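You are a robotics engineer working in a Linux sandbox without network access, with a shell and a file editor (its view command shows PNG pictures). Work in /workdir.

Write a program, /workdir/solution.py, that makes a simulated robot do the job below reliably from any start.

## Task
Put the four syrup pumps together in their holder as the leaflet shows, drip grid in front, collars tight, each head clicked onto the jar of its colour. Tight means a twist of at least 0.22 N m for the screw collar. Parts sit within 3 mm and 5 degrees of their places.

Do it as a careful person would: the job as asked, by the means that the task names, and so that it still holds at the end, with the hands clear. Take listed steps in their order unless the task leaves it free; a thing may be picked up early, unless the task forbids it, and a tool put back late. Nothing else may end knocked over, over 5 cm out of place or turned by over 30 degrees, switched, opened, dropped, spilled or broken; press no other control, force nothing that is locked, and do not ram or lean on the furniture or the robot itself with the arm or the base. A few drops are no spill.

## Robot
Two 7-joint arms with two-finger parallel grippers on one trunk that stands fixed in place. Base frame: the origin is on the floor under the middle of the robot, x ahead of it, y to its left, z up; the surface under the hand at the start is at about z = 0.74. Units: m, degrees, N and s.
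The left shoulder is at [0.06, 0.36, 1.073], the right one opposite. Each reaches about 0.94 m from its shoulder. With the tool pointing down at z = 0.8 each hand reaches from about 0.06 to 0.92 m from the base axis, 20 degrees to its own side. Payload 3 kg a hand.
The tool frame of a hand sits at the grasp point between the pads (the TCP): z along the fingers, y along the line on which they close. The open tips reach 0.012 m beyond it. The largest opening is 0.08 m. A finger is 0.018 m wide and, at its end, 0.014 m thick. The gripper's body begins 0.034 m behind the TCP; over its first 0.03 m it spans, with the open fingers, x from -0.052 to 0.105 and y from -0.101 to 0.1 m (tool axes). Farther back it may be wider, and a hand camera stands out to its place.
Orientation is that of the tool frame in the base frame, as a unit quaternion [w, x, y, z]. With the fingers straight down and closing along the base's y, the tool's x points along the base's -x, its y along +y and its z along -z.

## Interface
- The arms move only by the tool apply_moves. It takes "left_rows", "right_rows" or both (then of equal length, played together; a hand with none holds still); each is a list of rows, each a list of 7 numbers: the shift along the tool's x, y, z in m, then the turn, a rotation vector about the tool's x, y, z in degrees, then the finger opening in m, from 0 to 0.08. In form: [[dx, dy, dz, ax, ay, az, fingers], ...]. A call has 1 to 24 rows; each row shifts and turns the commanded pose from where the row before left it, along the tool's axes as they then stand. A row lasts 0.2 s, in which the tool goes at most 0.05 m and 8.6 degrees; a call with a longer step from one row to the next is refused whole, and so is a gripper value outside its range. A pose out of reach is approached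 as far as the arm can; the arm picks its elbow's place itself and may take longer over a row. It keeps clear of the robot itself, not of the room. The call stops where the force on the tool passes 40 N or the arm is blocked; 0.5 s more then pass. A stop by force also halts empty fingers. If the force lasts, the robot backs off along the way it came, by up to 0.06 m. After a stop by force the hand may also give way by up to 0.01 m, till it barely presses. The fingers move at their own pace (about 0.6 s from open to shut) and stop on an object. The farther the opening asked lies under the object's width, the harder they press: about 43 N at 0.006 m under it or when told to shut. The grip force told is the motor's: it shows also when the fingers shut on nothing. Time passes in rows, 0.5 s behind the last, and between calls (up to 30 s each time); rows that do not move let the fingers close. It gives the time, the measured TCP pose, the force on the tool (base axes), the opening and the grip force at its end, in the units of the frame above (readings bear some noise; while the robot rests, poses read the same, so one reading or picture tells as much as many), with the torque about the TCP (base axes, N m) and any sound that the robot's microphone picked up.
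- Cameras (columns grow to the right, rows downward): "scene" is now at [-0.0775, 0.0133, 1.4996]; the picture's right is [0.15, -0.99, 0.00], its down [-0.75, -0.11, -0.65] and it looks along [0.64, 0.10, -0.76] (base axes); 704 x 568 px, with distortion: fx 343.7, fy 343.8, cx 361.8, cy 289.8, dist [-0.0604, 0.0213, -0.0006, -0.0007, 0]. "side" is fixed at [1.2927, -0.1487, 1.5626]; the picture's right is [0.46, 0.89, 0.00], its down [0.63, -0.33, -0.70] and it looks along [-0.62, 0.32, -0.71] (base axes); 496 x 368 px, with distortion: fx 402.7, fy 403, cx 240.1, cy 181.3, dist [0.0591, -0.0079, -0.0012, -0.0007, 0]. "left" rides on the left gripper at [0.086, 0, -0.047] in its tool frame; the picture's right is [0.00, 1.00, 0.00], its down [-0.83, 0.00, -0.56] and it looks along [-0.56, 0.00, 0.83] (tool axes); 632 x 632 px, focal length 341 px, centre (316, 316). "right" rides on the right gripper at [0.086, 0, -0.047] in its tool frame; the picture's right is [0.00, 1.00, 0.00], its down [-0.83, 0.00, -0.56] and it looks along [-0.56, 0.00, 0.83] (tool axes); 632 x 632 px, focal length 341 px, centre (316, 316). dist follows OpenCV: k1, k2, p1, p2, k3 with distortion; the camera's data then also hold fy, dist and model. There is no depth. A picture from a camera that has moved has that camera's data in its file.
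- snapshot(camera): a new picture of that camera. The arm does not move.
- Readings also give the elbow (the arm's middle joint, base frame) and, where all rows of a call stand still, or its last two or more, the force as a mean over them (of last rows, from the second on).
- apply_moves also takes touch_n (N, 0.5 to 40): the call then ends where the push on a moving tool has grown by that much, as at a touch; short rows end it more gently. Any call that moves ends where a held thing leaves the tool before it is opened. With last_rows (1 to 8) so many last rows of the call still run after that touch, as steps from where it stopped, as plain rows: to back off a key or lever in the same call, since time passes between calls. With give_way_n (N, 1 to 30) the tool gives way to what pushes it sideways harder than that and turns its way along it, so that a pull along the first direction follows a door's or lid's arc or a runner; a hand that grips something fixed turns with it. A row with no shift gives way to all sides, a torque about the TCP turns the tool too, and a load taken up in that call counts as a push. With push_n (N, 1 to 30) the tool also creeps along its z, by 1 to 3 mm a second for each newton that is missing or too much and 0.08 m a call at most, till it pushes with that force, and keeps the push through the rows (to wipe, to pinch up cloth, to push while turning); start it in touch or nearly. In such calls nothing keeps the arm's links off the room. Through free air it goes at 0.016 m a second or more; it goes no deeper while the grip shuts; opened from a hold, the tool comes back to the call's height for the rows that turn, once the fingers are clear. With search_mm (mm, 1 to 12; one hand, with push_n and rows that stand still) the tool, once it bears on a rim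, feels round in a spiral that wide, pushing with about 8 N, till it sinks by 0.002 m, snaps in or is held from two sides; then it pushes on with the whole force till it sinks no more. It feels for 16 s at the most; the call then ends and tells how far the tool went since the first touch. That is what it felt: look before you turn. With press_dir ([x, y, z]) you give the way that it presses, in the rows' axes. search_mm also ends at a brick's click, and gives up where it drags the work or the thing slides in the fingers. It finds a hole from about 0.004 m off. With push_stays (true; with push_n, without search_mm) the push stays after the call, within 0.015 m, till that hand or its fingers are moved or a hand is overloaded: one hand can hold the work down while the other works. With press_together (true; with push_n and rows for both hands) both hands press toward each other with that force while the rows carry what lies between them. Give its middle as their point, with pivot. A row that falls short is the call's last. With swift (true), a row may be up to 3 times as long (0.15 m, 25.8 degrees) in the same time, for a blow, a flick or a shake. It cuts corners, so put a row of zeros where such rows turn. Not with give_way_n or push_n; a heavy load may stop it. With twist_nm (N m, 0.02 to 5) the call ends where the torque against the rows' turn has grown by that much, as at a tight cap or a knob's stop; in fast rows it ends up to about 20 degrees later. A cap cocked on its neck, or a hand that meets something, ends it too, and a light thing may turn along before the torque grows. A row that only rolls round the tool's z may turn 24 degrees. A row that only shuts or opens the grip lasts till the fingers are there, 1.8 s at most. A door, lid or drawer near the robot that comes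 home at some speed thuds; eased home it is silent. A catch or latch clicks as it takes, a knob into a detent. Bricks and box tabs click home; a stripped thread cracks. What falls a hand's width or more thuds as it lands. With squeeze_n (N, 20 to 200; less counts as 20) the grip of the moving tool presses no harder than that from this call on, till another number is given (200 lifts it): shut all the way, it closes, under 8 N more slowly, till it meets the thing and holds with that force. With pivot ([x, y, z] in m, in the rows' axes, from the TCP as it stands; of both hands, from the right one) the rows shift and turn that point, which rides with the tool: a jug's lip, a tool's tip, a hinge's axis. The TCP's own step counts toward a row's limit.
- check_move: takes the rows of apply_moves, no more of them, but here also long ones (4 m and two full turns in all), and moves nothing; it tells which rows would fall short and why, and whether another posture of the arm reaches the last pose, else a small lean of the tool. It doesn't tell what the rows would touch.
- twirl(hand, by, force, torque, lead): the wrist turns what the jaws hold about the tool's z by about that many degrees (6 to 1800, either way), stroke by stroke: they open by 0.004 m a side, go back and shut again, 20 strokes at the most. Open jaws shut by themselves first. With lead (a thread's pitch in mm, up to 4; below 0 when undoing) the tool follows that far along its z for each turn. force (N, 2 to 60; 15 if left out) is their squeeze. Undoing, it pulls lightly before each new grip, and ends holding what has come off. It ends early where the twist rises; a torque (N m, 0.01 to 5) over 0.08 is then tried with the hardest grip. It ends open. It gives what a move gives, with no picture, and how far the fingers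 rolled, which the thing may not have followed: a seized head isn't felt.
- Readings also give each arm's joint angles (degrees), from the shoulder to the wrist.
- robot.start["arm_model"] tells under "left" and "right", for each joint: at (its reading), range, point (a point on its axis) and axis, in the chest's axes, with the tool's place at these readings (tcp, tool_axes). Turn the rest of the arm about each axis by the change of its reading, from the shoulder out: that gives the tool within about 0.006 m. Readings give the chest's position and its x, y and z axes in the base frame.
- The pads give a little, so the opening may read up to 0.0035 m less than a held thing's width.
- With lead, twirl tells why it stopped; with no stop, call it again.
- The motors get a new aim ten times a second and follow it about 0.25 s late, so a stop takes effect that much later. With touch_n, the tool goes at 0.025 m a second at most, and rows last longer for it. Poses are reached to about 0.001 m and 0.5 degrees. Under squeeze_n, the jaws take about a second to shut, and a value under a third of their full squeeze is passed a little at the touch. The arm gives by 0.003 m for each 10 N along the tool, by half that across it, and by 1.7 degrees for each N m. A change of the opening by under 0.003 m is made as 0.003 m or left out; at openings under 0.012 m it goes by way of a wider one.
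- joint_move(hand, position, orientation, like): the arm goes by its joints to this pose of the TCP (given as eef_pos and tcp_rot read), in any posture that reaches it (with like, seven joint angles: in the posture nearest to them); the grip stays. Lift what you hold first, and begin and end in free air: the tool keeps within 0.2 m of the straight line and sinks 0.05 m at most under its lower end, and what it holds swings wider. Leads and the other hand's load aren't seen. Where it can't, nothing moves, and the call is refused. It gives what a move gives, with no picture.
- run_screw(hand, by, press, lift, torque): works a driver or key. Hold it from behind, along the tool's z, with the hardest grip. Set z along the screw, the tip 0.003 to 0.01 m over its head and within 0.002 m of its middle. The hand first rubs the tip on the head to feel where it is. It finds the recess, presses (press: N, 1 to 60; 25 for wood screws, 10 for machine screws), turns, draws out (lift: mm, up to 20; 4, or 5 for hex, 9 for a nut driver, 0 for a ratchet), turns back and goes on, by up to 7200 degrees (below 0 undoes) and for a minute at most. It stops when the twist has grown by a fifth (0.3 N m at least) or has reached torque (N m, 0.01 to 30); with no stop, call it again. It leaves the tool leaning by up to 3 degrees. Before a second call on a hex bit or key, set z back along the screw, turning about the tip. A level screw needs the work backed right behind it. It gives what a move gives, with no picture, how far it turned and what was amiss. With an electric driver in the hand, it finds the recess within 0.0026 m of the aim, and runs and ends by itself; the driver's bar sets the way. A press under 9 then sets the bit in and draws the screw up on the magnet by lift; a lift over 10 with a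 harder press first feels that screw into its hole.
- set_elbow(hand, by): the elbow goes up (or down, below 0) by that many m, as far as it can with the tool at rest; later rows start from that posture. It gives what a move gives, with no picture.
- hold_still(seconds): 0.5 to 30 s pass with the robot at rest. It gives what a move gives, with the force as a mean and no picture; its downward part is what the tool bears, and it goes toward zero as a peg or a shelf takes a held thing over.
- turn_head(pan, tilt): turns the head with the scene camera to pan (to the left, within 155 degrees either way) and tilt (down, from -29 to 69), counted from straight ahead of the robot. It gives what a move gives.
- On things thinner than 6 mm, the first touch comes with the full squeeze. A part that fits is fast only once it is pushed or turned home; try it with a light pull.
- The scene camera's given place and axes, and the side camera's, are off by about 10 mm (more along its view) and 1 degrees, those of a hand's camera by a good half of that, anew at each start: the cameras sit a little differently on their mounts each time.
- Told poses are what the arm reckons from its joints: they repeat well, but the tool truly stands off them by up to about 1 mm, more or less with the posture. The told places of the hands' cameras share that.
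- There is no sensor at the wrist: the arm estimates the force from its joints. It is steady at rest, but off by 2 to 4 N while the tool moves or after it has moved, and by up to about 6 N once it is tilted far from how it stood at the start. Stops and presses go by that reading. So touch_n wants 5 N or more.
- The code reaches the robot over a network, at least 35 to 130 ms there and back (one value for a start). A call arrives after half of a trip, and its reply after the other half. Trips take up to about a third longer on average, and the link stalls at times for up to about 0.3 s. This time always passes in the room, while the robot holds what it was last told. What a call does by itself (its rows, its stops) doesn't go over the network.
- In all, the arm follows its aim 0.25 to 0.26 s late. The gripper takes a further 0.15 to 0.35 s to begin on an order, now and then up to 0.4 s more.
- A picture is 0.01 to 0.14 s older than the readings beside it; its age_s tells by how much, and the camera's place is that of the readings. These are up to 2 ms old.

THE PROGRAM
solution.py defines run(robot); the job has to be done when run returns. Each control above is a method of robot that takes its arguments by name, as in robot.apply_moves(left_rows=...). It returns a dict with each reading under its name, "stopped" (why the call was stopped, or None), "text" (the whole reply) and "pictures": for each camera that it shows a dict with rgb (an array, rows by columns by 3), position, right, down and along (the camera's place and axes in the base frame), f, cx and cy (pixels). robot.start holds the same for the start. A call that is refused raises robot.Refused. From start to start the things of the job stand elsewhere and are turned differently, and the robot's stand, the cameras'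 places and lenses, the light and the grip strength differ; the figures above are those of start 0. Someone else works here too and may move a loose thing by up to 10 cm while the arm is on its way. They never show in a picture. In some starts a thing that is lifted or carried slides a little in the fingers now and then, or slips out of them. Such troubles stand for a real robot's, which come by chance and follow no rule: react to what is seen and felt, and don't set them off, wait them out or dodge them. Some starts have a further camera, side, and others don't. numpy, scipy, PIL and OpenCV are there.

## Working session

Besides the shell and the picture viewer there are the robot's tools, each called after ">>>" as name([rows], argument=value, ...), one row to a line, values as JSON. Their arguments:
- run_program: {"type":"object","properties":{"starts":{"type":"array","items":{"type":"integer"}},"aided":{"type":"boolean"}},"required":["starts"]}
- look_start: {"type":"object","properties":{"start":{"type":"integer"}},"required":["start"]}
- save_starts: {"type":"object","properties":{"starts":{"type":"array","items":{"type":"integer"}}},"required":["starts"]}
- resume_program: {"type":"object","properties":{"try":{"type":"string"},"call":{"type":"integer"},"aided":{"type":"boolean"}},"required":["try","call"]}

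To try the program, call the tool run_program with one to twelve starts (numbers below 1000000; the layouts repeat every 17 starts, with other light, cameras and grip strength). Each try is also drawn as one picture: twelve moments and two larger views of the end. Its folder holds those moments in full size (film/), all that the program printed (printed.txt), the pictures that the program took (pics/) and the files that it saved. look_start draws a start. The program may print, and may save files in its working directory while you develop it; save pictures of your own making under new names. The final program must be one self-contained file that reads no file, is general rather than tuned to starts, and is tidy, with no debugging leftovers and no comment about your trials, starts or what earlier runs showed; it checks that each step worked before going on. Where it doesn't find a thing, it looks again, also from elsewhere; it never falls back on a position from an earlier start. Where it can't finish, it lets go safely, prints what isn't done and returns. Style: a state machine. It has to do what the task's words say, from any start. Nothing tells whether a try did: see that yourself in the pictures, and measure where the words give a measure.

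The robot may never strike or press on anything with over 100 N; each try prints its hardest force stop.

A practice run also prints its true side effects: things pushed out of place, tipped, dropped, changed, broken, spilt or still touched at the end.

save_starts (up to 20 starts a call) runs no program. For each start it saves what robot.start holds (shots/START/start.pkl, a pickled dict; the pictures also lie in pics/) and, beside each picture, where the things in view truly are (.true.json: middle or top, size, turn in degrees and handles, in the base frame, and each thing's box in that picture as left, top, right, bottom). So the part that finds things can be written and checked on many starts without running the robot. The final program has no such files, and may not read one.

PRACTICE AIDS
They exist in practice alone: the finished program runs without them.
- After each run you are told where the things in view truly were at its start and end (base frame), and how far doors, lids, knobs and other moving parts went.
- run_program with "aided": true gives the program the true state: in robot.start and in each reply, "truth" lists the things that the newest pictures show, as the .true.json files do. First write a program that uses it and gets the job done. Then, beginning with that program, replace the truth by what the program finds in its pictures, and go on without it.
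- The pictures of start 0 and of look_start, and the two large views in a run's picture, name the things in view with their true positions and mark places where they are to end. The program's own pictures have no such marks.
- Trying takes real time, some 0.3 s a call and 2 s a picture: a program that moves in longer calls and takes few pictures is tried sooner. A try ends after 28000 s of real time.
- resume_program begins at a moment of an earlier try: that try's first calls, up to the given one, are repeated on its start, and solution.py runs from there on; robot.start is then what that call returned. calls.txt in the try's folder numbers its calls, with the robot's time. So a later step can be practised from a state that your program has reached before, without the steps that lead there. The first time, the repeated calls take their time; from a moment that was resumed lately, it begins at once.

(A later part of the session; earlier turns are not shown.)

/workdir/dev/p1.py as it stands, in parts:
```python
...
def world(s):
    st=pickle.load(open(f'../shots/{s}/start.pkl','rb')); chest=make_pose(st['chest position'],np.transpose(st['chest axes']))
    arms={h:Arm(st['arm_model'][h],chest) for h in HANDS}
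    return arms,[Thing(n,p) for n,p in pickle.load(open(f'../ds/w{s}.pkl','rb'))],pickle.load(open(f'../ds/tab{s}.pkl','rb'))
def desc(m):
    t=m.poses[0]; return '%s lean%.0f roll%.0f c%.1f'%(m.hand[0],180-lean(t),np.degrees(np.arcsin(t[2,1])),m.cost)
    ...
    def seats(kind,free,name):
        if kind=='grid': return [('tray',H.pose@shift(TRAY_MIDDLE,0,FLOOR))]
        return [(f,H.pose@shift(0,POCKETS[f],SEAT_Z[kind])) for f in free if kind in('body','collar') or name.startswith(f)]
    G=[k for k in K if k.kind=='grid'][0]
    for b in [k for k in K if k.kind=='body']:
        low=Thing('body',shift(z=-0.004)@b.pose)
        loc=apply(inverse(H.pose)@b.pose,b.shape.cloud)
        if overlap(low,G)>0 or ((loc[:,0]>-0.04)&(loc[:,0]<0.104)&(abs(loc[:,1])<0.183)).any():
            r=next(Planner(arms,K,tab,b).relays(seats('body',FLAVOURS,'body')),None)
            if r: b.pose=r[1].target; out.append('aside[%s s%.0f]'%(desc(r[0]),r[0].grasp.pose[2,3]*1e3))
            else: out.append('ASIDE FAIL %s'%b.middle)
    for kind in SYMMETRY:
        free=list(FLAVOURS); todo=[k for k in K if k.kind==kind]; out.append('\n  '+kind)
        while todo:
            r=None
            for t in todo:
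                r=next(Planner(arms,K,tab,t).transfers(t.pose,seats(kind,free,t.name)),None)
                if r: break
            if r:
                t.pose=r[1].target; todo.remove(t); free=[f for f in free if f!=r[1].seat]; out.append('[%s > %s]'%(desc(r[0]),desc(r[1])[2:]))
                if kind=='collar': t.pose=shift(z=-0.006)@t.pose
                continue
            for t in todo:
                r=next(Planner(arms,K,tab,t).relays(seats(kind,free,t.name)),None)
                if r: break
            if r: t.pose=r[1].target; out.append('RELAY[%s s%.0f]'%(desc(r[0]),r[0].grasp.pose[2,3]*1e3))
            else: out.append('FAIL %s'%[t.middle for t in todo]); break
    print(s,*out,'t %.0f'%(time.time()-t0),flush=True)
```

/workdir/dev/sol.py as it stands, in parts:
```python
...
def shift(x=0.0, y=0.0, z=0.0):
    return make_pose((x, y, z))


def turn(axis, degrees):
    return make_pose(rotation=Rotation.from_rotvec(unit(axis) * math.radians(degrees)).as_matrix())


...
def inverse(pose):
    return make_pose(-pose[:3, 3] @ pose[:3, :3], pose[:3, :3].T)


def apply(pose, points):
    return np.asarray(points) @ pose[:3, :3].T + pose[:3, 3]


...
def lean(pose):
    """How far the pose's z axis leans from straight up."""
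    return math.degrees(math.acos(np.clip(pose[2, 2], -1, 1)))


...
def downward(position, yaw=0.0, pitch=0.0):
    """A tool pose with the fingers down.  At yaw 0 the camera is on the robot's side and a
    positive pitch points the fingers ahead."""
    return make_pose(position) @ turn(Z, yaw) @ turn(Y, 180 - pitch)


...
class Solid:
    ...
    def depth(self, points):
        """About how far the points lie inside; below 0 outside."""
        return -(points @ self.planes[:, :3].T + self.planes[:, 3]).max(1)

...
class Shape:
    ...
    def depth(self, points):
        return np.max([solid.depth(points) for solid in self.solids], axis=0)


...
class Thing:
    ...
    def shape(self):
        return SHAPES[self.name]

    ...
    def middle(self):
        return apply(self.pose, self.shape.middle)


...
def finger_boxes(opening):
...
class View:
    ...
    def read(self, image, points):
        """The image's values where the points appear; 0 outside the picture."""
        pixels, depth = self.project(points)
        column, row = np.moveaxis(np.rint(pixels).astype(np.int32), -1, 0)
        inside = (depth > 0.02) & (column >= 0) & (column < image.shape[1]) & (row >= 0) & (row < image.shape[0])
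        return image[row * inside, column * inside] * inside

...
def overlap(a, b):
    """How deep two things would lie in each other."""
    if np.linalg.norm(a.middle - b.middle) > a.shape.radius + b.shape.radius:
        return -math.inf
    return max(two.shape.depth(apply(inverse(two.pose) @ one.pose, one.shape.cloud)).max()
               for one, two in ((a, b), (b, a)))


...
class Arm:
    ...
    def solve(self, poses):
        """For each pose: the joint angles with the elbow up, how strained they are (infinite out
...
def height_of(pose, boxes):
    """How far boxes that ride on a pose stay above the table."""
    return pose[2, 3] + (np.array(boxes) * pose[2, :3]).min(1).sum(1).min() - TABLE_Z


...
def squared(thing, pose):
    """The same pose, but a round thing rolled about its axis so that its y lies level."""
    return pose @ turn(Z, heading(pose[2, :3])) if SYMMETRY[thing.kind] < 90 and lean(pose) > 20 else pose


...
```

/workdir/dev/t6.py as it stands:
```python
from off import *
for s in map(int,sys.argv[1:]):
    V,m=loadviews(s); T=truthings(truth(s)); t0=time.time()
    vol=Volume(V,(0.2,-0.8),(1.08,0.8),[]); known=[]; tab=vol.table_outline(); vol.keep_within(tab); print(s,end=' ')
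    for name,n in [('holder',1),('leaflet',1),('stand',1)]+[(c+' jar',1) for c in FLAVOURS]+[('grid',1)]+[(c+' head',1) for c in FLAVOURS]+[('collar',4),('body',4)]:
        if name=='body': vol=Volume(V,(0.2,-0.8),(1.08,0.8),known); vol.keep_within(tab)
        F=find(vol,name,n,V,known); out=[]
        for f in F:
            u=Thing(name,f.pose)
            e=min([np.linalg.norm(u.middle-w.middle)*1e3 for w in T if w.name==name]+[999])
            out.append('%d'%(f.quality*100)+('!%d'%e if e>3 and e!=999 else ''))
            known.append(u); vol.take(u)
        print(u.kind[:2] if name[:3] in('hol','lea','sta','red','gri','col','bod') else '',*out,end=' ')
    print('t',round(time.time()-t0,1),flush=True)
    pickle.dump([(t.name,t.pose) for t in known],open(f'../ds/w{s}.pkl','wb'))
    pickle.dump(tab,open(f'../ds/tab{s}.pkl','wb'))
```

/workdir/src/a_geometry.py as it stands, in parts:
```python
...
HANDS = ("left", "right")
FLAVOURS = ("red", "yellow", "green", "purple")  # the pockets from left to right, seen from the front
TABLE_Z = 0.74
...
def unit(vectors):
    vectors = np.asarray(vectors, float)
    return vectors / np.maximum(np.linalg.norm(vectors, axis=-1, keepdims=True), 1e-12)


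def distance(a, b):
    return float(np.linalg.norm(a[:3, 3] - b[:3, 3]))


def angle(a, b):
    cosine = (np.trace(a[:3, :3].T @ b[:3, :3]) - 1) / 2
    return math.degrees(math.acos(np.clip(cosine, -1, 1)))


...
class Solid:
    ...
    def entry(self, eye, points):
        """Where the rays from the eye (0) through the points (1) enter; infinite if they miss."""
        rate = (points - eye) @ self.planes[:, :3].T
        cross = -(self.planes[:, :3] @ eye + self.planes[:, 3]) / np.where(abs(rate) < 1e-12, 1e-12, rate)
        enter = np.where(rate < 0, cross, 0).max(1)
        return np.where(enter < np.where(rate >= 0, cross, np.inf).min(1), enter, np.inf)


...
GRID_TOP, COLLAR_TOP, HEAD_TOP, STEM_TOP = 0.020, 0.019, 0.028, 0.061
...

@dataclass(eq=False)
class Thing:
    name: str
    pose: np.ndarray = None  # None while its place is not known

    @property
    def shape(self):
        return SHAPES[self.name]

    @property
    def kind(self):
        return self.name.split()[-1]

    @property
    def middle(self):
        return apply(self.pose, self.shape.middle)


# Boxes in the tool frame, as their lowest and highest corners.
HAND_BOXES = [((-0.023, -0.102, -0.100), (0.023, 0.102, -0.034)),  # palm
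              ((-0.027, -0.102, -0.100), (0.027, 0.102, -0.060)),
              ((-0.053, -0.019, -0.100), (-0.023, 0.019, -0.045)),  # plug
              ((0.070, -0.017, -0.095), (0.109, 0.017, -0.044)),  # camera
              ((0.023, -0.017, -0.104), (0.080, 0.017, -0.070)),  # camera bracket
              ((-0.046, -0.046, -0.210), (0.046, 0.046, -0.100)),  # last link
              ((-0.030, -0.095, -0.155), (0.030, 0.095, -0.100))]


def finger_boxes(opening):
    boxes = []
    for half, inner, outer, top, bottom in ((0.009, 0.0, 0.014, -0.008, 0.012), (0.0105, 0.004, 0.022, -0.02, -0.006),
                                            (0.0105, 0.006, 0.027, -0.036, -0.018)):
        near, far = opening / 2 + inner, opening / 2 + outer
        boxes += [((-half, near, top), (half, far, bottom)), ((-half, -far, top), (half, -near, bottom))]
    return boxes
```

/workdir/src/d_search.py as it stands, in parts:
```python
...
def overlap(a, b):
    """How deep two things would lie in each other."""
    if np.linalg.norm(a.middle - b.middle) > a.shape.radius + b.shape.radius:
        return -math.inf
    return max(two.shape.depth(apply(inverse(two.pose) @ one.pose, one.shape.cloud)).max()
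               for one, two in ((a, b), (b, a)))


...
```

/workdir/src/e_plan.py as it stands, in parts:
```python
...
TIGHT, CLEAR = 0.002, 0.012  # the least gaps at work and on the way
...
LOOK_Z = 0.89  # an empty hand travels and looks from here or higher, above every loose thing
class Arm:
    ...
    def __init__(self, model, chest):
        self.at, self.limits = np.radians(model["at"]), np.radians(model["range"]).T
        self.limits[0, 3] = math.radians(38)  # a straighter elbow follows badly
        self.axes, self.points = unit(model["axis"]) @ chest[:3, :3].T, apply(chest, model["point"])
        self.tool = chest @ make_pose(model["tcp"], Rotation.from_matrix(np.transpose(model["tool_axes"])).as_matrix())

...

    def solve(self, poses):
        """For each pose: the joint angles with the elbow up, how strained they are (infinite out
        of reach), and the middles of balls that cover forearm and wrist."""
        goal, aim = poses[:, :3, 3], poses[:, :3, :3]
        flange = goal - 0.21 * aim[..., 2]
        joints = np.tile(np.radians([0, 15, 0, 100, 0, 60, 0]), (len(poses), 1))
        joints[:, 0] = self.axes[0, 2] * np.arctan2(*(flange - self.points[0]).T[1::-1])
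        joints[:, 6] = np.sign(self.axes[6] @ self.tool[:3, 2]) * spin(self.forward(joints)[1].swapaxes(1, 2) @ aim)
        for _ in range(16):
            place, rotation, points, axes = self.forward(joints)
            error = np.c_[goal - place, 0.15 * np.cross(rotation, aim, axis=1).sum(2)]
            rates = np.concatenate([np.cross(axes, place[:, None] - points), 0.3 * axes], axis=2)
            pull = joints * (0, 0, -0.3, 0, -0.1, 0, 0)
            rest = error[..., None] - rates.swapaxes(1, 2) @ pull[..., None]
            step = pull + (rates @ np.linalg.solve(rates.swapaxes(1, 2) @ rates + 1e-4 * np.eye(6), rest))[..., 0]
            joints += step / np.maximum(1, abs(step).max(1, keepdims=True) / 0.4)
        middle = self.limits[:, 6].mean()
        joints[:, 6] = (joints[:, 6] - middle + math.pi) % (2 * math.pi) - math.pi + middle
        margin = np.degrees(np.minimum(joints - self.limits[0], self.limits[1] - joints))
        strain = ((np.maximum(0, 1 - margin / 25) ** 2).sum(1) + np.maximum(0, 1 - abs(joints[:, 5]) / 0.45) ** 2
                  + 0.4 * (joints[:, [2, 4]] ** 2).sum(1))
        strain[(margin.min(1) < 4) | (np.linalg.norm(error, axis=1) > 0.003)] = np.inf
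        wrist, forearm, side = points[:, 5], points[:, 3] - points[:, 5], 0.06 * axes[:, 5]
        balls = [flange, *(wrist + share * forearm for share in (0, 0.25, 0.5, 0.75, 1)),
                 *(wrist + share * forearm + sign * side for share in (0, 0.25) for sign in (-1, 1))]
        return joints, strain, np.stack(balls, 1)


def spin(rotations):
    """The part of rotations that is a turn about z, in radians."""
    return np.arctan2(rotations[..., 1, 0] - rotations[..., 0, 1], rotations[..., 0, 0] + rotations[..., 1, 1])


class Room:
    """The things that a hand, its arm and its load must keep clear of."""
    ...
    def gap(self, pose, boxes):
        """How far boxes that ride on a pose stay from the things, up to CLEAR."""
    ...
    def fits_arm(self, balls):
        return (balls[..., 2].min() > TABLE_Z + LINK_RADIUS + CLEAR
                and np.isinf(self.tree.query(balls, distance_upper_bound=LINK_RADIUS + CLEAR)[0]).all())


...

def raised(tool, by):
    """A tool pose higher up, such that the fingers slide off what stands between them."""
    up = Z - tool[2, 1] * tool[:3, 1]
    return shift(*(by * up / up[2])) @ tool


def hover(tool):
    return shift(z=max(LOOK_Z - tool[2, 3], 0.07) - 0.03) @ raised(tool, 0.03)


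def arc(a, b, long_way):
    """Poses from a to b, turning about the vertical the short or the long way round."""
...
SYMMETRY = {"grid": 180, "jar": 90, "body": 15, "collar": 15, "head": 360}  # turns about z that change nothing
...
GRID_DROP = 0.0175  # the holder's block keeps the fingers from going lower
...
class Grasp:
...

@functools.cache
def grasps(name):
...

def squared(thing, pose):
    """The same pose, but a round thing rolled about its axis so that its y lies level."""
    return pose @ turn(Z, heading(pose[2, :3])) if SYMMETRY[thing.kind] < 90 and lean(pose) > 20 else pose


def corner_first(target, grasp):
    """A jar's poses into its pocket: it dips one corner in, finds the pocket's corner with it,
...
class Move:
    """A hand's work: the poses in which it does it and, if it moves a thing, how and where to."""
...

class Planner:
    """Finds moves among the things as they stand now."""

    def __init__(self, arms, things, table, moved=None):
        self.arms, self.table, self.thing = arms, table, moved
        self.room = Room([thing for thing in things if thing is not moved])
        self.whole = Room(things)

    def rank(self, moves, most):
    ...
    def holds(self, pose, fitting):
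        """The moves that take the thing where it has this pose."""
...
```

View /tmp/a.png

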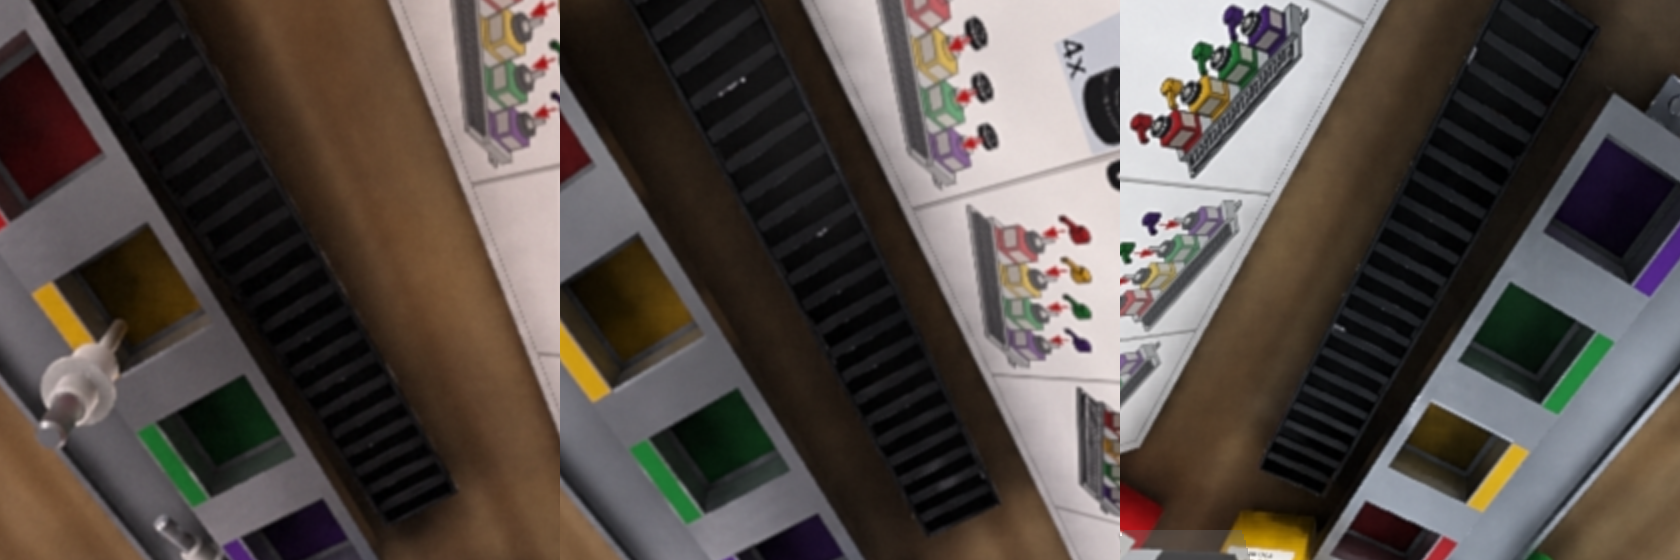

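```bash
cd /workdir && python - <<'E'
s=open('src/e_plan.py').read()
a=s.index("@functools.cache")
b=s.index("def squared")
s=s[:a]+'''def body_grasps():
    """Across stem, chamber or tube, or lengthwise on the flange's rim."""
    sites = ((0.051, 0.0114, 0.0), (0.056, 0.0114, 0.6), (-0.001, 0.022, 0.0), (-0.009, 0.022, 0.2),
             (-0.042, 0.008, 1.0), (-0.064, 0.008, 2.0))
    for (along, width, cost), pitch, back in itertools.product(sites, range(-150, 151, 15), (0, 0.003, 0.006)):
        pose = downward((0, 0, along), 0, pitch) @ shift(z=-back)
        yield Grasp(pose, width, cost + 120 * back, along > 0 and abs(pitch) < 91)
    for side, spot in itertools.product((90, -90), (0, 7.5)):
        yield Grasp(turn(Z, spot) @ shift(0.024, 0, 0.0165) @ turn(Y, -90) @ turn(Z, side), 0.003, 1.5, False)


def top_grasps(kind):
    """From above, with the fingertips of a leaning hand as deep as a straight one's."""
    tip, width, most = {"grid": (0.013, 0.050, 30), "jar": (0.068, 0.056, 50), "collar": (0.012, 0.044, 40),
                        "head": (0.005, 0.032, 50)}[kind]
    for pitch in range(-most, most + 1, 10):
        height = tip + 0.012 * math.cos(math.radians(pitch)) + 0.009 * math.sin(math.radians(abs(pitch)))
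        grasp = Grasp(downward((0, 0, height), 0, pitch), width, abs(pitch) / 30)
        if kind == "grid":
            for aside, roll in itertools.product((0, -0.03, 0.03), range(-15, 16, 5)):
                pose = turn(Z, 90) @ shift(aside, 0, height - 0.0004 * abs(roll)) @ turn(X, roll) @ downward((0, 0, 0), 0, pitch)
                yield Grasp(pose, width, grasp.cost + 30 * abs(aside) + abs(roll) / 6)
        else:
            yield grasp
        if kind == "head":
            yield from (Grasp(turn(Z, yaw) @ grasp.pose, width, grasp.cost + 0.4) for yaw in (-25, 25))


@functools.cache
def grasps(name):
    """The ways to hold a part that keep the rest of the hand off it."""
    thing = Thing(name, np.eye(4))
    own, step = Room([thing]), min(SYMMETRY[thing.kind], 180)
    return [replace(grasp, pose=turn(Z, yaw) @ grasp.pose)
            for grasp in (body_grasps() if thing.kind == "body" else top_grasps(thing.kind))
            if own.gap(grasp.pose, HAND_BOXES) > 0.003 and own.gap(grasp.pose, finger_boxes(grasp.width + 0.005)) > 0.0005
            for yaw in range(0, 360, step)]


'''+s[b:]
s=s.replace("math.radians(38)","math.radians(29)")
open('src/e_plan.py','w').write(s)
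E
cd dev; cat > p2.py <<'E'
from p1 import *
for s in map(int,sys.argv[1:]):
    arms,K,tab=world(s); H=K[0]
    for b in [k for k in K if k.kind in('body','grid')]:
        P=Planner(arms,[k for k in K if b.kind=='body' or k.kind!='body'],tab,b); hs=P.holds(b.pose,False)
        if not hs or hs[0].cost>2.2:
            print(s,b.kind,b.middle,len(hs),*['| %s at %s'%(desc(h),(h.grasp.pose[:3,3]*1e3).round()[[0,2]]) for h in hs[:1]])
E
python -c "import off"; (python p2.py 0 1 2 3 4 5 6 7 8 > /tmp/o1 2>&1 & python p2.py 9 10 11 12 13 14 15 16 > /tmp/o2 2>&1; wait); cat /tmp/o1 /tmp/o2
```

```text
0 grid [0.846 0.101 0.75 ] 0
1 body [ 0.935 -0.288  0.752] 0
1 body [ 0.776 -0.407  0.751] 5 | r lean38 roll-8 c2.4 at [19. 16.]
3 body [ 0.917 -0.235  0.752] 0
4 body [ 0.708 -0.272  0.753] 3 | r lean31 roll8 c2.3 at [21. 16.]
5 body [ 0.713 -0.056  0.753] 6 | l lean17 roll-7 c2.4 at [23. 16.]
8 body [0.919 0.455 0.75 ] 0
8 body [0.919 0.455 0.75 ] 0
9 grid [0.723 0.162 0.75 ] 0
9 body [ 0.857 -0.177  0.753] 0
10 grid [0.756 0.149 0.75 ] 0
10 body [ 0.653 -0.07   0.758] 4 | r lean23 roll5 c2.4 at [22. 16.]
11 body [ 0.812 -0.174  0.753] 0
12 grid [0.731 0.115 0.75 ] 0
12 body [ 0.908 -0.18   0.753] 0
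13 body [ 0.707 -0.228  0.751] 3 | r lean31 roll-6 c2.4 at [21. 16.]
13 body [ 0.9   -0.297  0.752] 0
14 grid [ 0.568 -0.082  0.75 ] 0
14 body [0.483 0.218 0.752] 2 | l lean16 roll7 c3.1 at [23. 16.]
15 grid [0.801 0.002 0.75 ] 22 | l lean11 roll5 c2.4 at [ 0. 24.]
15 body [ 0.882 -0.319  0.753] 0
16 grid [ 0.732 -0.084  0.75 ] 0
```

```bash
cd /workdir && python - <<'E'
s=open('src/d_search.py').read()
s=s.replace('''    return max(two.shape.depth(apply(inverse(two.pose) @ one.pose, one.shape.cloud)).max()
               for one, two in ((a, b), (b, a)))''','''    return max(two.shape.depth(apply(inverse(two.pose) @ one.pose, np.vstack([one.shape.cloud, one.shape.middle]))).max()
               for one, two in ((a, b), (b, a)))''')
open('src/d_search.py','w').write(s)
E
cd dev; python t6.py 8; cat > p3.py <<'E'
from p1 import *
cases=[(1,[0.935,-0.288]),(3,[0.917,-0.235]),(9,[0.857,-0.177]),(11,[0.812,-0.174]),(12,[0.908,-0.18]),(13,[0.9,-0.297]),(15,[0.882,-0.319])]
for s,p in cases[int(sys.argv[1])::2]:
    arms,K,tab=world(s); b=min([k for k in K if k.kind=='body'],key=lambda k:np.linalg.norm(k.middle[:2]-p))
    P=Planner(arms,K,tab,b); pose=squared(b,b.pose); res={}
    def test(key,tools,op,info):
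        tools=np.array(tools); ok=np.isfinite(arms['right'].solve(tools)[1]); boxes=HAND_BOXES+finger_boxes(op)
        for t,i,o in zip(tools,info,ok):
            if o and height_of(t,boxes)>0.002:
                g=P.room.gap(t,boxes)
                if g>res.get(key,(-1,))[0]: res[key]=(round(float(g),4),i)
    for skew in (0,15,30,45,60):
      for name,al,w in (('stem',0.055,0.0114),('ch',0,0.022),('tube',-0.066,0.008)):
        T=[];I=[]
        for sk in {skew,-skew}:
          c=apply(pose,(0,0,al)); q=shift(*c)@turn(Z,sk)@shift(*-c)@pose
          for yaw in (0,180):
            for roll in range(-20,21,5):
              for pitch in range(-150,151,5):
                t=q@downward((0,0,al),yaw+roll,pitch)@shift(z=-0.007*(name!='stem')-0.002)
                if t[2,2]<-0.4: T.append(t); I.append((sk,roll,round(180-lean(t))))
        test((name,skew),T,w+0.014+skew/2500,I)
    T=[pose@turn(Z,r)@shift(0.024,0,0.0165)@turn(Y,-90)@turn(Z,sd) for r in np.arange(-60,60,2.5) for sd in(90,-90)]
    test('flange',T,0.017,[round(180-lean(t)) for t in T])
    print(s,{k:v for k,v in res.items() if v[0]>0.001})
E
(python p3.py 0 > /tmp/o1 2>&1 & python p3.py 1 > /tmp/o2 2>&1; wait); cat /tmp/o1 /tmp/o2
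```

```text
8 ho 88 le 95 st 91 ja 81  77  67  69 gr 89 he 94  84  91  84 co 87 83 81 78 bo 89 89 74 72 t 26.3
1 {('ch', 0): (0.01, (0, 5, 28)), ('ch', 15): (0.0071, (15, -5, 28))}
9 {('stem', 15): (0.0024, (-15, 5, 32)), ('ch', 15): (0.012, (-15, -5, 9)), ('ch', 30): (0.012, (-30, -5, 13)), ('ch', 45): (0.012, (-45, 0, 12)), ('ch', 60): (0.012, (-60, 5, 13))}
12 {('ch', 30): (0.012, (-30, -5, 32)), ('ch', 45): (0.012, (-45, -5, 32)), ('ch', 60): (0.012, (-60, -5, 37))}
15 {('stem', 15): (0.0035, (15, 10, 34)), ('stem', 30): (0.0043, (30, 10, 20))}
3 {('stem', 45): (0.0055, (45, -10, 20)), ('ch', 60): (0.0024, (60, -5, 28))}
11 {('stem', 15): (0.0104, (-15, 5, 33)), ('stem', 30): (0.012, (-30, -5, 9)), ('ch', 30): (0.0031, (-30, -5, 38)), ('stem', 45): (0.012, (-45, -5, 5)), ('ch', 45): (0.012, (45, 10, 10)), ('stem', 60): (0.005, (-60, 10, 10)), ('ch', 60): (0.0031, (-60, 5, 6))}
13 {('ch', 60): (0.0037, (60, -5, 13)), 'flange': (0.0044, 15)}
```

```bash
cd /workdir && python - <<'E'
s=open('src/a_geometry.py').read()
a=s.index("def finger_boxes")
s=s[:a]+'''def finger_boxes(opening):
    steps = ((0.009, 0.015, 0.004, 0.012), (0.009, 0.018, -0.008, 0.004), (0.0105, 0.022, -0.022, -0.008),
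             (0.0105, 0.0265, -0.036, -0.022))  # half width, thickness, top, bottom
    return [((-half, near, top), (half, near + thick, bottom))
            for half, thick, top, bottom in steps for near in (opening / 2, -opening / 2 - thick)]
'''
open('src/a_geometry.py','w').write(s)
s=open('src/e_plan.py').read()
a=s.index("@dataclass(eq=False)\nclass Grasp")
b=s.index("def squared")
s=s[:a]+'''@dataclass(eq=False)
class Grasp:
    pose: np.ndarray  # the tool's, in the frame of the held thing
    width: float
    cost: float
    fitting: bool = True  # whether it can bring the part into its seat
    slack: float = 0.014  # how much wider the fingers open
    swing: np.ndarray = None  # how the thing turns as the fingers shut on it askew

    @property
    def opening(self):
        return self.width + self.slack


def body_grasps(step):
    """Across stem, chamber or tube, or lengthwise on the rim of the flange."""
    sites = ((0.051, 0.0114, 0.0, (0, 0.003)), (0.055, 0.0114, 0.5, (0, 0.003)), (-0.001, 0.022, 0.0, (0.002, 0.004, 0.007)),
             (-0.009, 0.022, 0.2, (0.002, 0.004, 0.007)), (-0.04, 0.008, 1.5, (0.004, 0.007)))
    for (along, width, cost, backs), pitch in itertools.product(sites, range(-150, 151, step)):
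        for back in backs:
            pose = downward((0, 0, along), 0, pitch) @ shift(z=-back)
            yield Grasp(pose, width, cost + 120 * back, along > 0 and abs(pitch) < 91)
    for side in (90, -90):
        yield Grasp(shift(0.024, 0, 0.0165) @ turn(Y, -90) @ turn(Z, side), 0.003, 1.2, False)


def top_grasps(kind):
    """From above, with the fingertips of a leaning hand as deep as a straight one's."""
    tip, width, most = {"grid": (0.013, 0.050, 20), "jar": (0.068, 0.056, 50), "collar": (0.012, 0.044, 40),
                        "head": (0.005, 0.032, 50)}[kind]
    for pitch, slack in itertools.product(range(-most, most + 1, 10), (0.014, 0.008)):
        height = tip + 0.012 * math.cos(math.radians(pitch)) + 0.009 * math.sin(math.radians(abs(pitch)))
        cost = abs(pitch) / 30 + 100 * (0.014 - slack)
        if kind == "grid":
            for aside, roll in itertools.product(np.arange(-0.12, 0.13, 0.03), range(-10, 11, 5)):
                pose = turn(Z, 90) @ shift(aside, 0, height - 0.0003 * abs(roll)) @ turn(X, roll)
                yield Grasp(pose @ downward((0, 0, 0), 0, pitch), width, cost + 25 * abs(aside) + abs(roll) / 6, slack=slack)
        else:
            for yaw in (0, -25, 25) if kind == "head" else (0,):
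                yield Grasp(downward((0, 0, height), yaw, pitch), width, cost + abs(yaw) / 60, slack=slack)


@functools.cache
def grasps(name, fine):
    """The ways to hold a part that keep the rest of the hand off it.  The fine ones are for a
    pump body that lies in a tight place."""
    thing = Thing(name, np.eye(4))
    own, step = Room([thing]), 5 if fine else min(SYMMETRY[thing.kind], 180)

    def clear(pose, opening):
        return own.gap(pose, HAND_BOXES) > 0.003 and own.gap(pose, finger_boxes(opening)) > 0.0005

    found = [replace(grasp, pose=turn(Z, yaw) @ grasp.pose)
             for grasp in (body_grasps(step) if thing.kind == "body" else top_grasps(thing.kind))
             if clear(grasp.pose, grasp.width + 0.005) for yaw in range(0, 360, step)]
    if not fine:
        return found
    lying = [grasp for grasp in found if grasp.pose[0, 2] < -0.55 and abs(grasp.pose[0, 1]) < 0.2]
    askew = []
    for grasp, skew in itertools.product(lying, (-30, -20, -10, 10, 20, 30)):
        along = shift(z=grasp.pose[2, 3])
        swing = along @ turn(X, skew) @ inverse(along)
        askew.append(Grasp(grasp.pose, grasp.width, grasp.cost + abs(skew) / 20, False, 0.014 + abs(skew) / 2500, swing))
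    return lying + [grasp for grasp in askew if clear(grasp.swing @ grasp.pose, grasp.opening - 0.004)]


'''+s[b:]
a=s.index("class Planner:")
s=s[:a]+'''def boxes_of(thing):
    return [(solid.low, solid.high) for solid in thing.shape.solids]


class Planner:
    """Finds moves among the things as they stand now; one of them is the thing to work on."""

    def __init__(self, arms, things, table, thing=None):
        self.arms, self.table, self.thing = arms, table, thing
        self.room = Room([other for other in things if other is not thing])
        self.whole = Room(things)

    def rank(self, moves, most):
        """The best of the moves that the arms reach and have room for."""
        able = []
        for hand, arm in self.arms.items():
            own = [move for move in moves if move.hand == hand and arm.might_reach(move.poses[0])
                   and height_of(move.poses[0], finger_boxes(move.opening)) >= TIGHT]
            if own:
                _, strain, balls = arm.solve(np.array([pose for move in own for pose in move.poses]))
                ends = np.cumsum([len(move.poses) for move in own])[:-1]
                for move, strains, links in zip(own, np.split(strain, ends), np.split(balls, ends)):
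                    tool = move.poses[0]
                    able.append((move.cost + strains.max() + 1.5 * (1 + tool[2, 2]) + 3 * abs(tool[2, 1]), move, links))
        found = []
        for cost, move, links in sorted(able, key=lambda entry: entry[0]):
            if len(found) >= most and cost > found[most - 1].cost or math.isinf(cost):
                break
            boxes = HAND_BOXES + finger_boxes(move.opening)
            gap = min(CLEAR, height_of(move.poses[0], HAND_BOXES))
            for pose in move.poses:
                gap = min(gap, self.room.gap(pose, boxes)) if gap >= TIGHT else gap
            if gap >= TIGHT and self.room.fits_arm(links):
                bisect.insort(found, replace(move, cost=cost + 0.005 / gap - 0.005 / CLEAR), key=cost_of)
        return found[:most]

    def holds(self, pose, fitting, fine=False):
        """The moves that take the thing where it has this pose."""
        pose, moves = squared(self.thing, pose), []
        for grasp in grasps(self.thing.name, fine):
            held = pose if grasp.swing is None else pose @ grasp.swing
            tool = held @ grasp.pose
            if tool[2, 2] < -0.4 and abs(tool[2, 1]) < 0.4 and (grasp.fitting or not fitting):
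                poses = [tool, raised(tool, 0.03), hover(tool)]
                moves += [Move(hand, poses, grasp.opening, grasp.cost, self.thing, grasp) for hand in HANDS]
        return [move for move in self.rank(moves, 600) if move.grasp.swing is None
                or self.room.gap(pose @ move.grasp.swing, boxes_of(self.thing)) > TIGHT]

    def placings(self, holds, targets):
        """The moves that bring the held thing to one of the targets, pairs of seat and pose."""
        kind, moves = self.thing.kind, []
        turns = np.array([turn(Z, yaw) for yaw in range(0, 360, SYMMETRY[kind])])
        for hold, (seat, pose) in itertools.product(holds, targets):
            tools = shift(z=GRID_DROP * (seat == "tray")) @ pose @ turns @ hold.grasp.pose
            for k in np.flatnonzero((tools[:, 2, 2] < 0.1) & (abs(tools[:, 2, 1]) < 0.2)):
                turning = abs(spin(tools[k, :3, :3] @ hold.poses[0][:3, :3].T))
                move = replace(hold, target=pose @ turns[k], seat=seat, opening=hold.grasp.width + 0.01,
                               cost=hold.cost + 0.1 * turning + 0.5 * distance(tools[k], hold.poses[0]))
                move.poses = [tools[k], move.aim]
                if seat and kind == "jar":
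                    move.poses.append(corner_first(move.target, move.grasp)[3] @ move.grasp.pose)
                moves.append(move)
        return self.rank(moves, 4)

    def way(self, hand, start, end, opening, grasp=None):
        """Legs that lead up, across and down from one tool pose to another, as low as is safe.
        With a grasp, the hand carries the thing."""
        boxes, arm = HAND_BOXES + finger_boxes(opening), self.arms[hand]
        room = self.room if grasp else self.whole
        riders = [(np.eye(4), boxes)] + ([(inverse(grasp.pose), boxes_of(self.thing))] if grasp else [])
        lowest = max(min(start[2, 3], end[2, 3]), 0 if grasp else LOOK_Z)
        for height in np.arange(lowest, 1.2, 0.025):
            a, b = (arm.within_reach(pose, height) for pose in (start, end))
            for long_way in (False, True):
                legs = [arc(start, a, False), arc(a, b, long_way), arc(b, end, False)]
                joints, strain, balls = arm.solve(np.vstack(legs))
                if np.isinf(strain[2:]).any() or abs(np.diff(joints, axis=0)).max() > 0.6:
                    continue
                across = [pose for pose in (*legs[0], *legs[2]) if min(distance_over_table(pose, start),
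                                                                        distance_over_table(pose, end)) > 0.002]
                if (room.fits_arm(balls[2:]) and all(room.gap(pose, boxes) > TIGHT for pose in (*legs[0][2:], *legs[2]))
                        and all(min(room.gap(pose @ at, parts), height_of(pose @ at, parts)) >= CLEAR
                                for pose in (*legs[1], *across) for at, parts in riders)):
                    return legs
                break
        return None

    def transfers(self, holds, targets):
        """Pairs of a move that takes the thing and one that sets it down, with a way between."""
        for first in range(0, len(holds), 12):
            for placing in self.placings(holds[first:first + 12], targets):
                hold = next(hold for hold in holds if hold.grasp is placing.grasp and hold.hand == placing.hand)
                if self.way(hold.hand, hold.poses[1], placing.aim, placing.opening, hold.grasp):
                    yield hold, placing

    def direct(self, pose, seats):
        """Transfers that bring the thing from a pose to one of the seats."""
        return self.transfers(self.holds(pose, True), seats)

    def patches(self, goal):
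        """Free places on the table, the handiest on the way to a goal first.  Each is given as
        the targets that lay the thing down there."""
        thing, tree = self.thing, KDTree(self.room.cloud[:, :2])
        spots = np.array(list(itertools.product(np.arange(0.3, 0.9, 0.02), np.arange(-0.6, 0.6, 0.02))))
        edge = np.array([cv2.pointPolygonTest(self.table, tuple(spot), True) for spot in spots])
        rest = (LYING if thing.kind == "body" else np.eye(4)) @ shift(*-thing.shape.middle * (1, 1, 0))
        ways = [turn(Z, yaw) @ rest for yaw in range(0, 360 if thing.kind == "body" else SYMMETRY[thing.kind], 30)]
        outlines = np.array([apply(way, thing.shape.cloud[::len(thing.shape.cloud) // 25])[:, :2] for way in ways])
        free = np.minimum(tree.query(spots[:, None, None] + outlines, distance_upper_bound=0.1)[0].min(2),
                          edge[:, None] - thing.shape.radius)
        cost = (np.linalg.norm(spots - thing.middle[:2], axis=1) + np.linalg.norm(spots - goal[:2], axis=1)
                + 6 * np.maximum(0, 0.08 - free.mean(1)) + 2 * np.maximum(0, abs(spots[:, 0] - 0.55) - 0.1))
        cost[free.max(1) < 0.03] = np.inf
        while np.isfinite(cost.min()):
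            best = cost.argmin()
            cost[np.linalg.norm(spots - spots[best], axis=1) < 0.1] = np.inf
            yield [(None, shift(*spots[best], TABLE_Z) @ way) for way, room in zip(ways, free[best]) if room >= 0.03]

    def relays(self, holds, seats):
        """Transfers to a free place from which the thing can be brought to one of the seats."""
        goal = np.mean([pose[:3, 3] for _, pose in seats], axis=0)
        for targets in itertools.islice(self.patches(goal), 8 * bool(holds)):
            for hold, placing in itertools.islice(self.transfers(holds, targets), 3):
                if next(self.direct(placing.target, seats), None):
                    yield hold, placing

    def presses(self, pose, drag=np.zeros(3)):
        """The moves that set the fingertips on the middle of the grid and may drag it."""
        moves = []
        for hand, yaw, pitch in itertools.product(HANDS, (0, 180), range(-30, 31, 10)):
            tool = pose @ downward((0, 0, GRID_TOP), yaw, pitch)
            tool = shift(z=pose[2, 3] + GRID_TOP - TABLE_Z - height_of(tool, finger_boxes(0.04))) @ tool
            moves.append(Move(hand, [tool, shift(*drag) @ tool, hover(tool)], 0.04, abs(pitch) / 15, self.thing,
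                              target=shift(*drag) @ pose))
        return self.rank(moves, 4)

    def slides(self, seats):
        """Presses that drag the grid to where it can be taken, each with the cost of that."""
        pose, found = self.thing.pose, []
        least = min(0.004, self.room.gap(pose, boxes_of(self.thing)))
        for across, along in itertools.product(np.arange(-0.04, 0.041, 0.01), (0, -0.05, 0.05)):
            drag = pose[:3, :3] @ (across, along, 0)
            if drag.any() and all(self.room.gap(shift(*share * drag) @ pose, boxes_of(self.thing)) >= least - 0.001
                                  for share in (0.5, 1)):
                onward = next(self.direct(shift(*drag) @ pose, seats), None)
                if onward:
                    found += [replace(move, cost=move.cost + onward[1].cost + 20 * np.linalg.norm(drag))
                              for move in self.presses(pose, drag)]
        return sorted(found, key=cost_of)


def cost_of(move):
    return move.cost
'''
s=s.replace('''    def solve(self, poses):''','''    def might_reach(self, pose):
        return np.linalg.norm(pose[:3, 3] - 0.21 * pose[:3, 2] - self.points[0]) < 0.81

    def within_reach(self, pose, height):
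        """A pose lifted to at least a height, and drawn in as far as that puts it out of reach."""
        lifted = shift(z=max(0, height - pose[2, 3])) @ pose
        before, after = (apply(tool, -0.21 * Z) - self.points[0] for tool in (pose, lifted))
        excess = np.linalg.norm(after) - max(0.77, np.linalg.norm(before))
        return shift(*-1.5 * max(0, excess) * unit(after * (1, 1, 0))) @ lifted

    def solve(self, poses):''')
s=s.replace('''def raised(tool, by):''','''def distance_over_table(a, b):
    return float(np.linalg.norm(a[:2, 3] - b[:2, 3]))


def raised(tool, by):''')
open('src/e_plan.py','w').write(s)
E
cd dev; python - <<'E'
s=open('p1.py').read()
a=s.index("    G=[k for k in K")
s=s[:a]+'''    G=[k for k in K if k.kind=='grid'][0]
    def relay(t,S):
        P=Planner(arms,K,tab,t); r=next(P.relays(P.holds(t.pose,False),S),None)
        if t.kind=='body' and (not r or r[0].cost>3):
            q=next(P.relays(P.holds(t.pose,False,True),S),None)
            if q and (not r or q[0].cost<r[0].cost): r=q
        return r
    def rd(r): return '[%s at%s%s]'%(desc(r[0]),(r[0].grasp.pose[:3,3]*1e3).round().astype(int),'' if r[0].grasp.swing is None else ' skew%.0f'%angle(r[0].grasp.swing,np.eye(4)))
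    for b in [k for k in K if k.kind=='body']:
        low=Thing('body',shift(z=-0.004)@b.pose)
        loc=apply(inverse(H.pose)@b.pose,b.shape.cloud)
        if overlap(low,G)>0 or ((loc[:,0]>-0.04)&(loc[:,0]<0.104)&(abs(loc[:,1])<0.183)).any() or not Planner(arms,K,tab,b).holds(b.pose,True):
            r=relay(b,seats('body',FLAVOURS,'body'))
            if r: b.pose=r[1].target; out.append('aside'+rd(r))
            else: out.append('ASIDE FAIL %s'%b.middle)
    for kind in SYMMETRY:
        free=list(FLAVOURS); todo=[k for k in K if k.kind==kind]; out.append('|'+kind); n=0
        while todo and n<9:
            r=None; n+=1
            for t in todo:
                r=next(Planner(arms,K,tab,t).direct(t.pose,seats(kind,free,t.name)),None)
                if r: break
            if kind=='grid' and (not r or r[1].cost>5.5) and n==1:
                q=Planner(arms,K,tab,t).slides(seats(kind,free,t.name))
                if q: out.append('SLIDE%s'%((inverse(t.pose)@q[0].target)[:2,3])); t.pose=q[0].target; continue
            if r:
                t.pose=r[1].target; todo.remove(t); free=[f for f in free if f!=r[1].seat]; out.append('%.1f'%r[1].cost+(rd(r) if kind=='grid' else ''))
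                if kind=='collar': t.pose=shift(z=-0.006)@t.pose
                continue
            for t in todo:
                r=relay(t,seats(kind,free,t.name))
                if r: break
            if r: t.pose=r[1].target; out.append('RELAY'+rd(r))
            else: out.append('FAIL %s'%[t.middle for t in todo]); break
    print(s,*out,'t %.0f'%(time.time()-t0),flush=True)
'''
open('p1.py','w').write(s)
E
python -c "import off"; (python p1.py 0 1 2 3 4 5 6 7 8 > /tmp/o1 2>&1 & python p1.py 9 10 11 12 13 14 15 16 > /tmp/o2 2>&1; wait); cat /tmp/o1 /tmp/o2
```

```text
0 aside[r lean22 roll-0 c2.1 at[ 6  0 -6]] aside[l lean3 roll-3 c1.3 at[24  0 16]] aside[r lean17 roll-7 c1.7 at[23  6 16]] |grid SLIDE[-0.01  0.  ] 4.9[l lean11 roll-5 c3.7 at[  0 -60  25]] |jar 0.9 0.1 1.7 0.8 |body 1.5 1.7 1.3 1.3 |collar 0.7 0.7 0.8 1.5 |head 0.1 0.2 0.6 0.7 t 14
1 aside[r lean1 roll1 c1.3 at[24  0 16]] ASIDE FAIL [ 0.935 -0.288  0.752] aside[r lean46 roll-8 c2.3 at[ 17 -17  16]] |grid 2.7[l lean20 roll0 c1.1 at[ 0  0 27]] |jar 0.1 0.1 0.5 0.9 |body 1.7 3.3 1.4 FAIL [array([ 0.935, -0.288,  0.752])] |collar 0.1 0.8 0.9 1.2 |head 0.5 0.3 0.3 0.9 t 17
2 aside[l lean3 roll3 c1.4 at[24  0 16]] |grid 2.1[l lean0 roll0 c0.4 at[ 0  0 25]] |jar 0.1 0.1 0.9 0.3 |body 1.3 1.6 1.2 RELAY[l lean7 roll0 c0.9 at[ 4  0 -9]] 2.8 |collar 0.8 0.7 0.9 0.8 |head 0.6 0.4 0.2 0.7 t 13
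3 aside[r lean30 roll7 c3.2 at[ 21 -12  16] skew10] aside[l lean1 roll-1 c1.3 at[24  0 16]] aside[l lean7 roll7 c1.7 at[24  0 16]] |grid 3.1[l lean5 roll5 c2.0 at[ 0  0 24]] |jar 0.2 0.1 0.3 0.3 |body 1.6 1.5 1.4 2.3 |collar 0.7 0.7 1.5 1.2 |head 0.3 0.5 0.2 0.3 t 14
4 aside[r lean31 roll8 c2.0 at[21 12 16]] |grid 3.6[l lean0 roll0 c1.9 at[  0 -30  25]] |jar 0.1 0.1 2.6 0.9 |body 2.6 1.8 1.5 3.8 |collar 1.0 1.4 0.7 0.9 |head 1.2 0.2 0.2 1.3 t 9
5 aside[r lean8 roll-0 c1.2 at[2 0 0]] aside[r lean17 roll-7 c1.7 at[23  6 16]] aside[l lean17 roll-7 c2.1 at[23  6 16]] aside[l lean15 roll3 c1.6 at[23 -6 16]] |grid 1.8[l lean0 roll0 c0.1 at[ 0  0 25]] |jar 0.1 0.1 0.2 0.2 |body 1.7 1.7 1.9 1.3 |collar 0.8 1.4 0.8 0.8 |head 0.7 0.6 0.5 0.3 t 14
6 aside[r lean7 roll-0 c0.5 at[ 4  0 -1]] aside[r lean0 roll0 c1.6 at[  7   0 -11]] aside[r lean7 roll7 c1.6 at[24  0 16]] aside[l lean7 roll7 c1.6 at[24  0 16]] |grid 1.7[l lean0 roll0 c0.0 at[ 0  0 25]] |jar 0.2 0.1 0.4 0.3 |body 1.5 2.0 1.7 4.3 |collar 0.8 1.0 0.7 0.8 |head 0.6 0.2 0.2 0.7 t 14
7 aside[r lean31 roll7 c1.9 at[21 12 16]] |grid 1.8[l lean0 roll0 c0.1 at[ 0  0 25]] |jar 0.1 0.1 0.3 0.2 |body 1.3 1.5 2.0 2.6 |collar 0.7 0.8 2.0 1.3 |head 0.6 0.7 1.5 0.3 t 10
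8 aside[l lean7 roll-0 c0.6 at[ 4  0 -1]] aside[l lean31 roll-8 c1.8 at[21 12 16]] aside[l lean3 roll3 c1.4 at[24  0 16]] |grid 1.7[r lean0 roll0 c0.0 at[ 0  0 25]] |jar 0.1 0.1 0.5 0.5 |body 3.1 1.6 4.0 RELAY[l lean7 roll-7 c1.6 at[24  0 16]] 4.8 |collar 1.1 0.7 0.8 1.0 |head 0.6 0.3 1.0 0.5 t 14
9 aside[l lean8 roll-0 c0.3 at[ 2  0 -1]] aside[r lean7 roll-2 c2.4 at[ 4  0 -9] skew20] aside[l lean45 roll-0 c0.4 at[ 0  0 51]] aside[l lean15 roll-3 c1.6 at[23 -6 16]] |grid SLIDE[ 0.03 -0.  ] 2.7[l lean5 roll5 c1.5 at[ 0  0 24]] |jar 0.2 0.2 0.4 0.3 |body 1.3 1.9 1.3 2.6 |collar 0.8 0.9 0.8 0.8 |head 0.2 0.3 0.6 0.5 t 31
10 aside[l lean21 roll-5 c2.1 at[23 -8 16]] |grid FAIL [array([0.756, 0.149, 0.75 ])] |jar 0.7 0.2 0.3 0.3 |body 3.6 1.8 1.6 1.3 |collar 1.0 1.2 0.8 1.3 |head 0.6 0.2 0.2 0.3 t 52
11 aside[r lean28 roll3 c1.4 at[ 0  0 51] skew20] aside[l lean3 roll0 c1.7 at[ 7  0 -1]] aside[r lean7 roll-0 c0.7 at[ 2  0 -1]] |grid 1.7[l lean0 roll0 c0.0 at[ 0  0 25]] |jar 0.3 0.1 0.9 0.3 |body 1.4 1.4 2.9 2.9 |collar 0.8 0.9 1.1 1.7 |head 0.5 0.6 0.2 0.3 t 20
12 ASIDE FAIL [ 0.908 -0.18   0.753] |grid SLIDE[0.03 0.  ] 1.7[l lean0 roll0 c0.0 at[ 0  0 25]] |jar 0.1 0.1 0.3 0.3 |body 1.9 1.3 1.6 FAIL [array([ 0.908, -0.18 ,  0.753])] |collar 1.4 0.7 0.7 0.9 |head 0.5 0.5 0.3 0.7 t 22
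13 aside[r lean31 roll-6 c2.1 at[ 21 -12  16]] ASIDE FAIL [ 0.9   -0.297  0.752] |grid 3.8[r lean20 roll0 c2.0 at[ 0  0 27]] |jar 0.2 0.1 0.5 0.9 |body 1.6 1.7 1.4 FAIL [array([ 0.9  , -0.297,  0.752])] |collar 0.4 0.8 0.8 1.4 |head 0.4 0.5 0.3 1.0 t 9
14 aside[l lean16 roll7 c2.8 at[23 -6 16]] aside[r lean3 roll3 c1.4 at[24  0 16]] |grid SLIDE[-0.02  0.  ] 1.8[l lean0 roll0 c0.1 at[ 0  0 25]] |jar 0.2 0.2 0.8 0.3 |body 1.6 1.4 1.9 5.7 |collar 0.8 0.7 0.8 1.2 |head 0.1 0.8 0.2 0.3 t 28
15 aside[r lean5 roll-0 c0.3 at[ 2  0 -1]] ASIDE FAIL [ 0.882 -0.319  0.753] |grid 3.5[l lean11 roll5 c2.4 at[ 0  0 25]] |jar 0.1 0.1 1.3 0.9 |body 2.9 1.4 2.2 FAIL [array([ 0.882, -0.319,  0.753])] |collar 0.3 0.7 0.9 1.3 |head 0.2 0.5 0.2 1.2 t 11
16 aside[r lean9 roll0 c0.3 at[ 2  0 -1]] |grid SLIDE[0.01 0.  ] 3.7[r lean0 roll0 c2.1 at[ 0  0 25]] |jar 0.1 0.8 0.3 0.9 |body 1.7 1.4 1.9 4.8 |collar 0.8 0.9 0.9 0.9 |head 0.1 0.4 1.1 0.2 t 19
```

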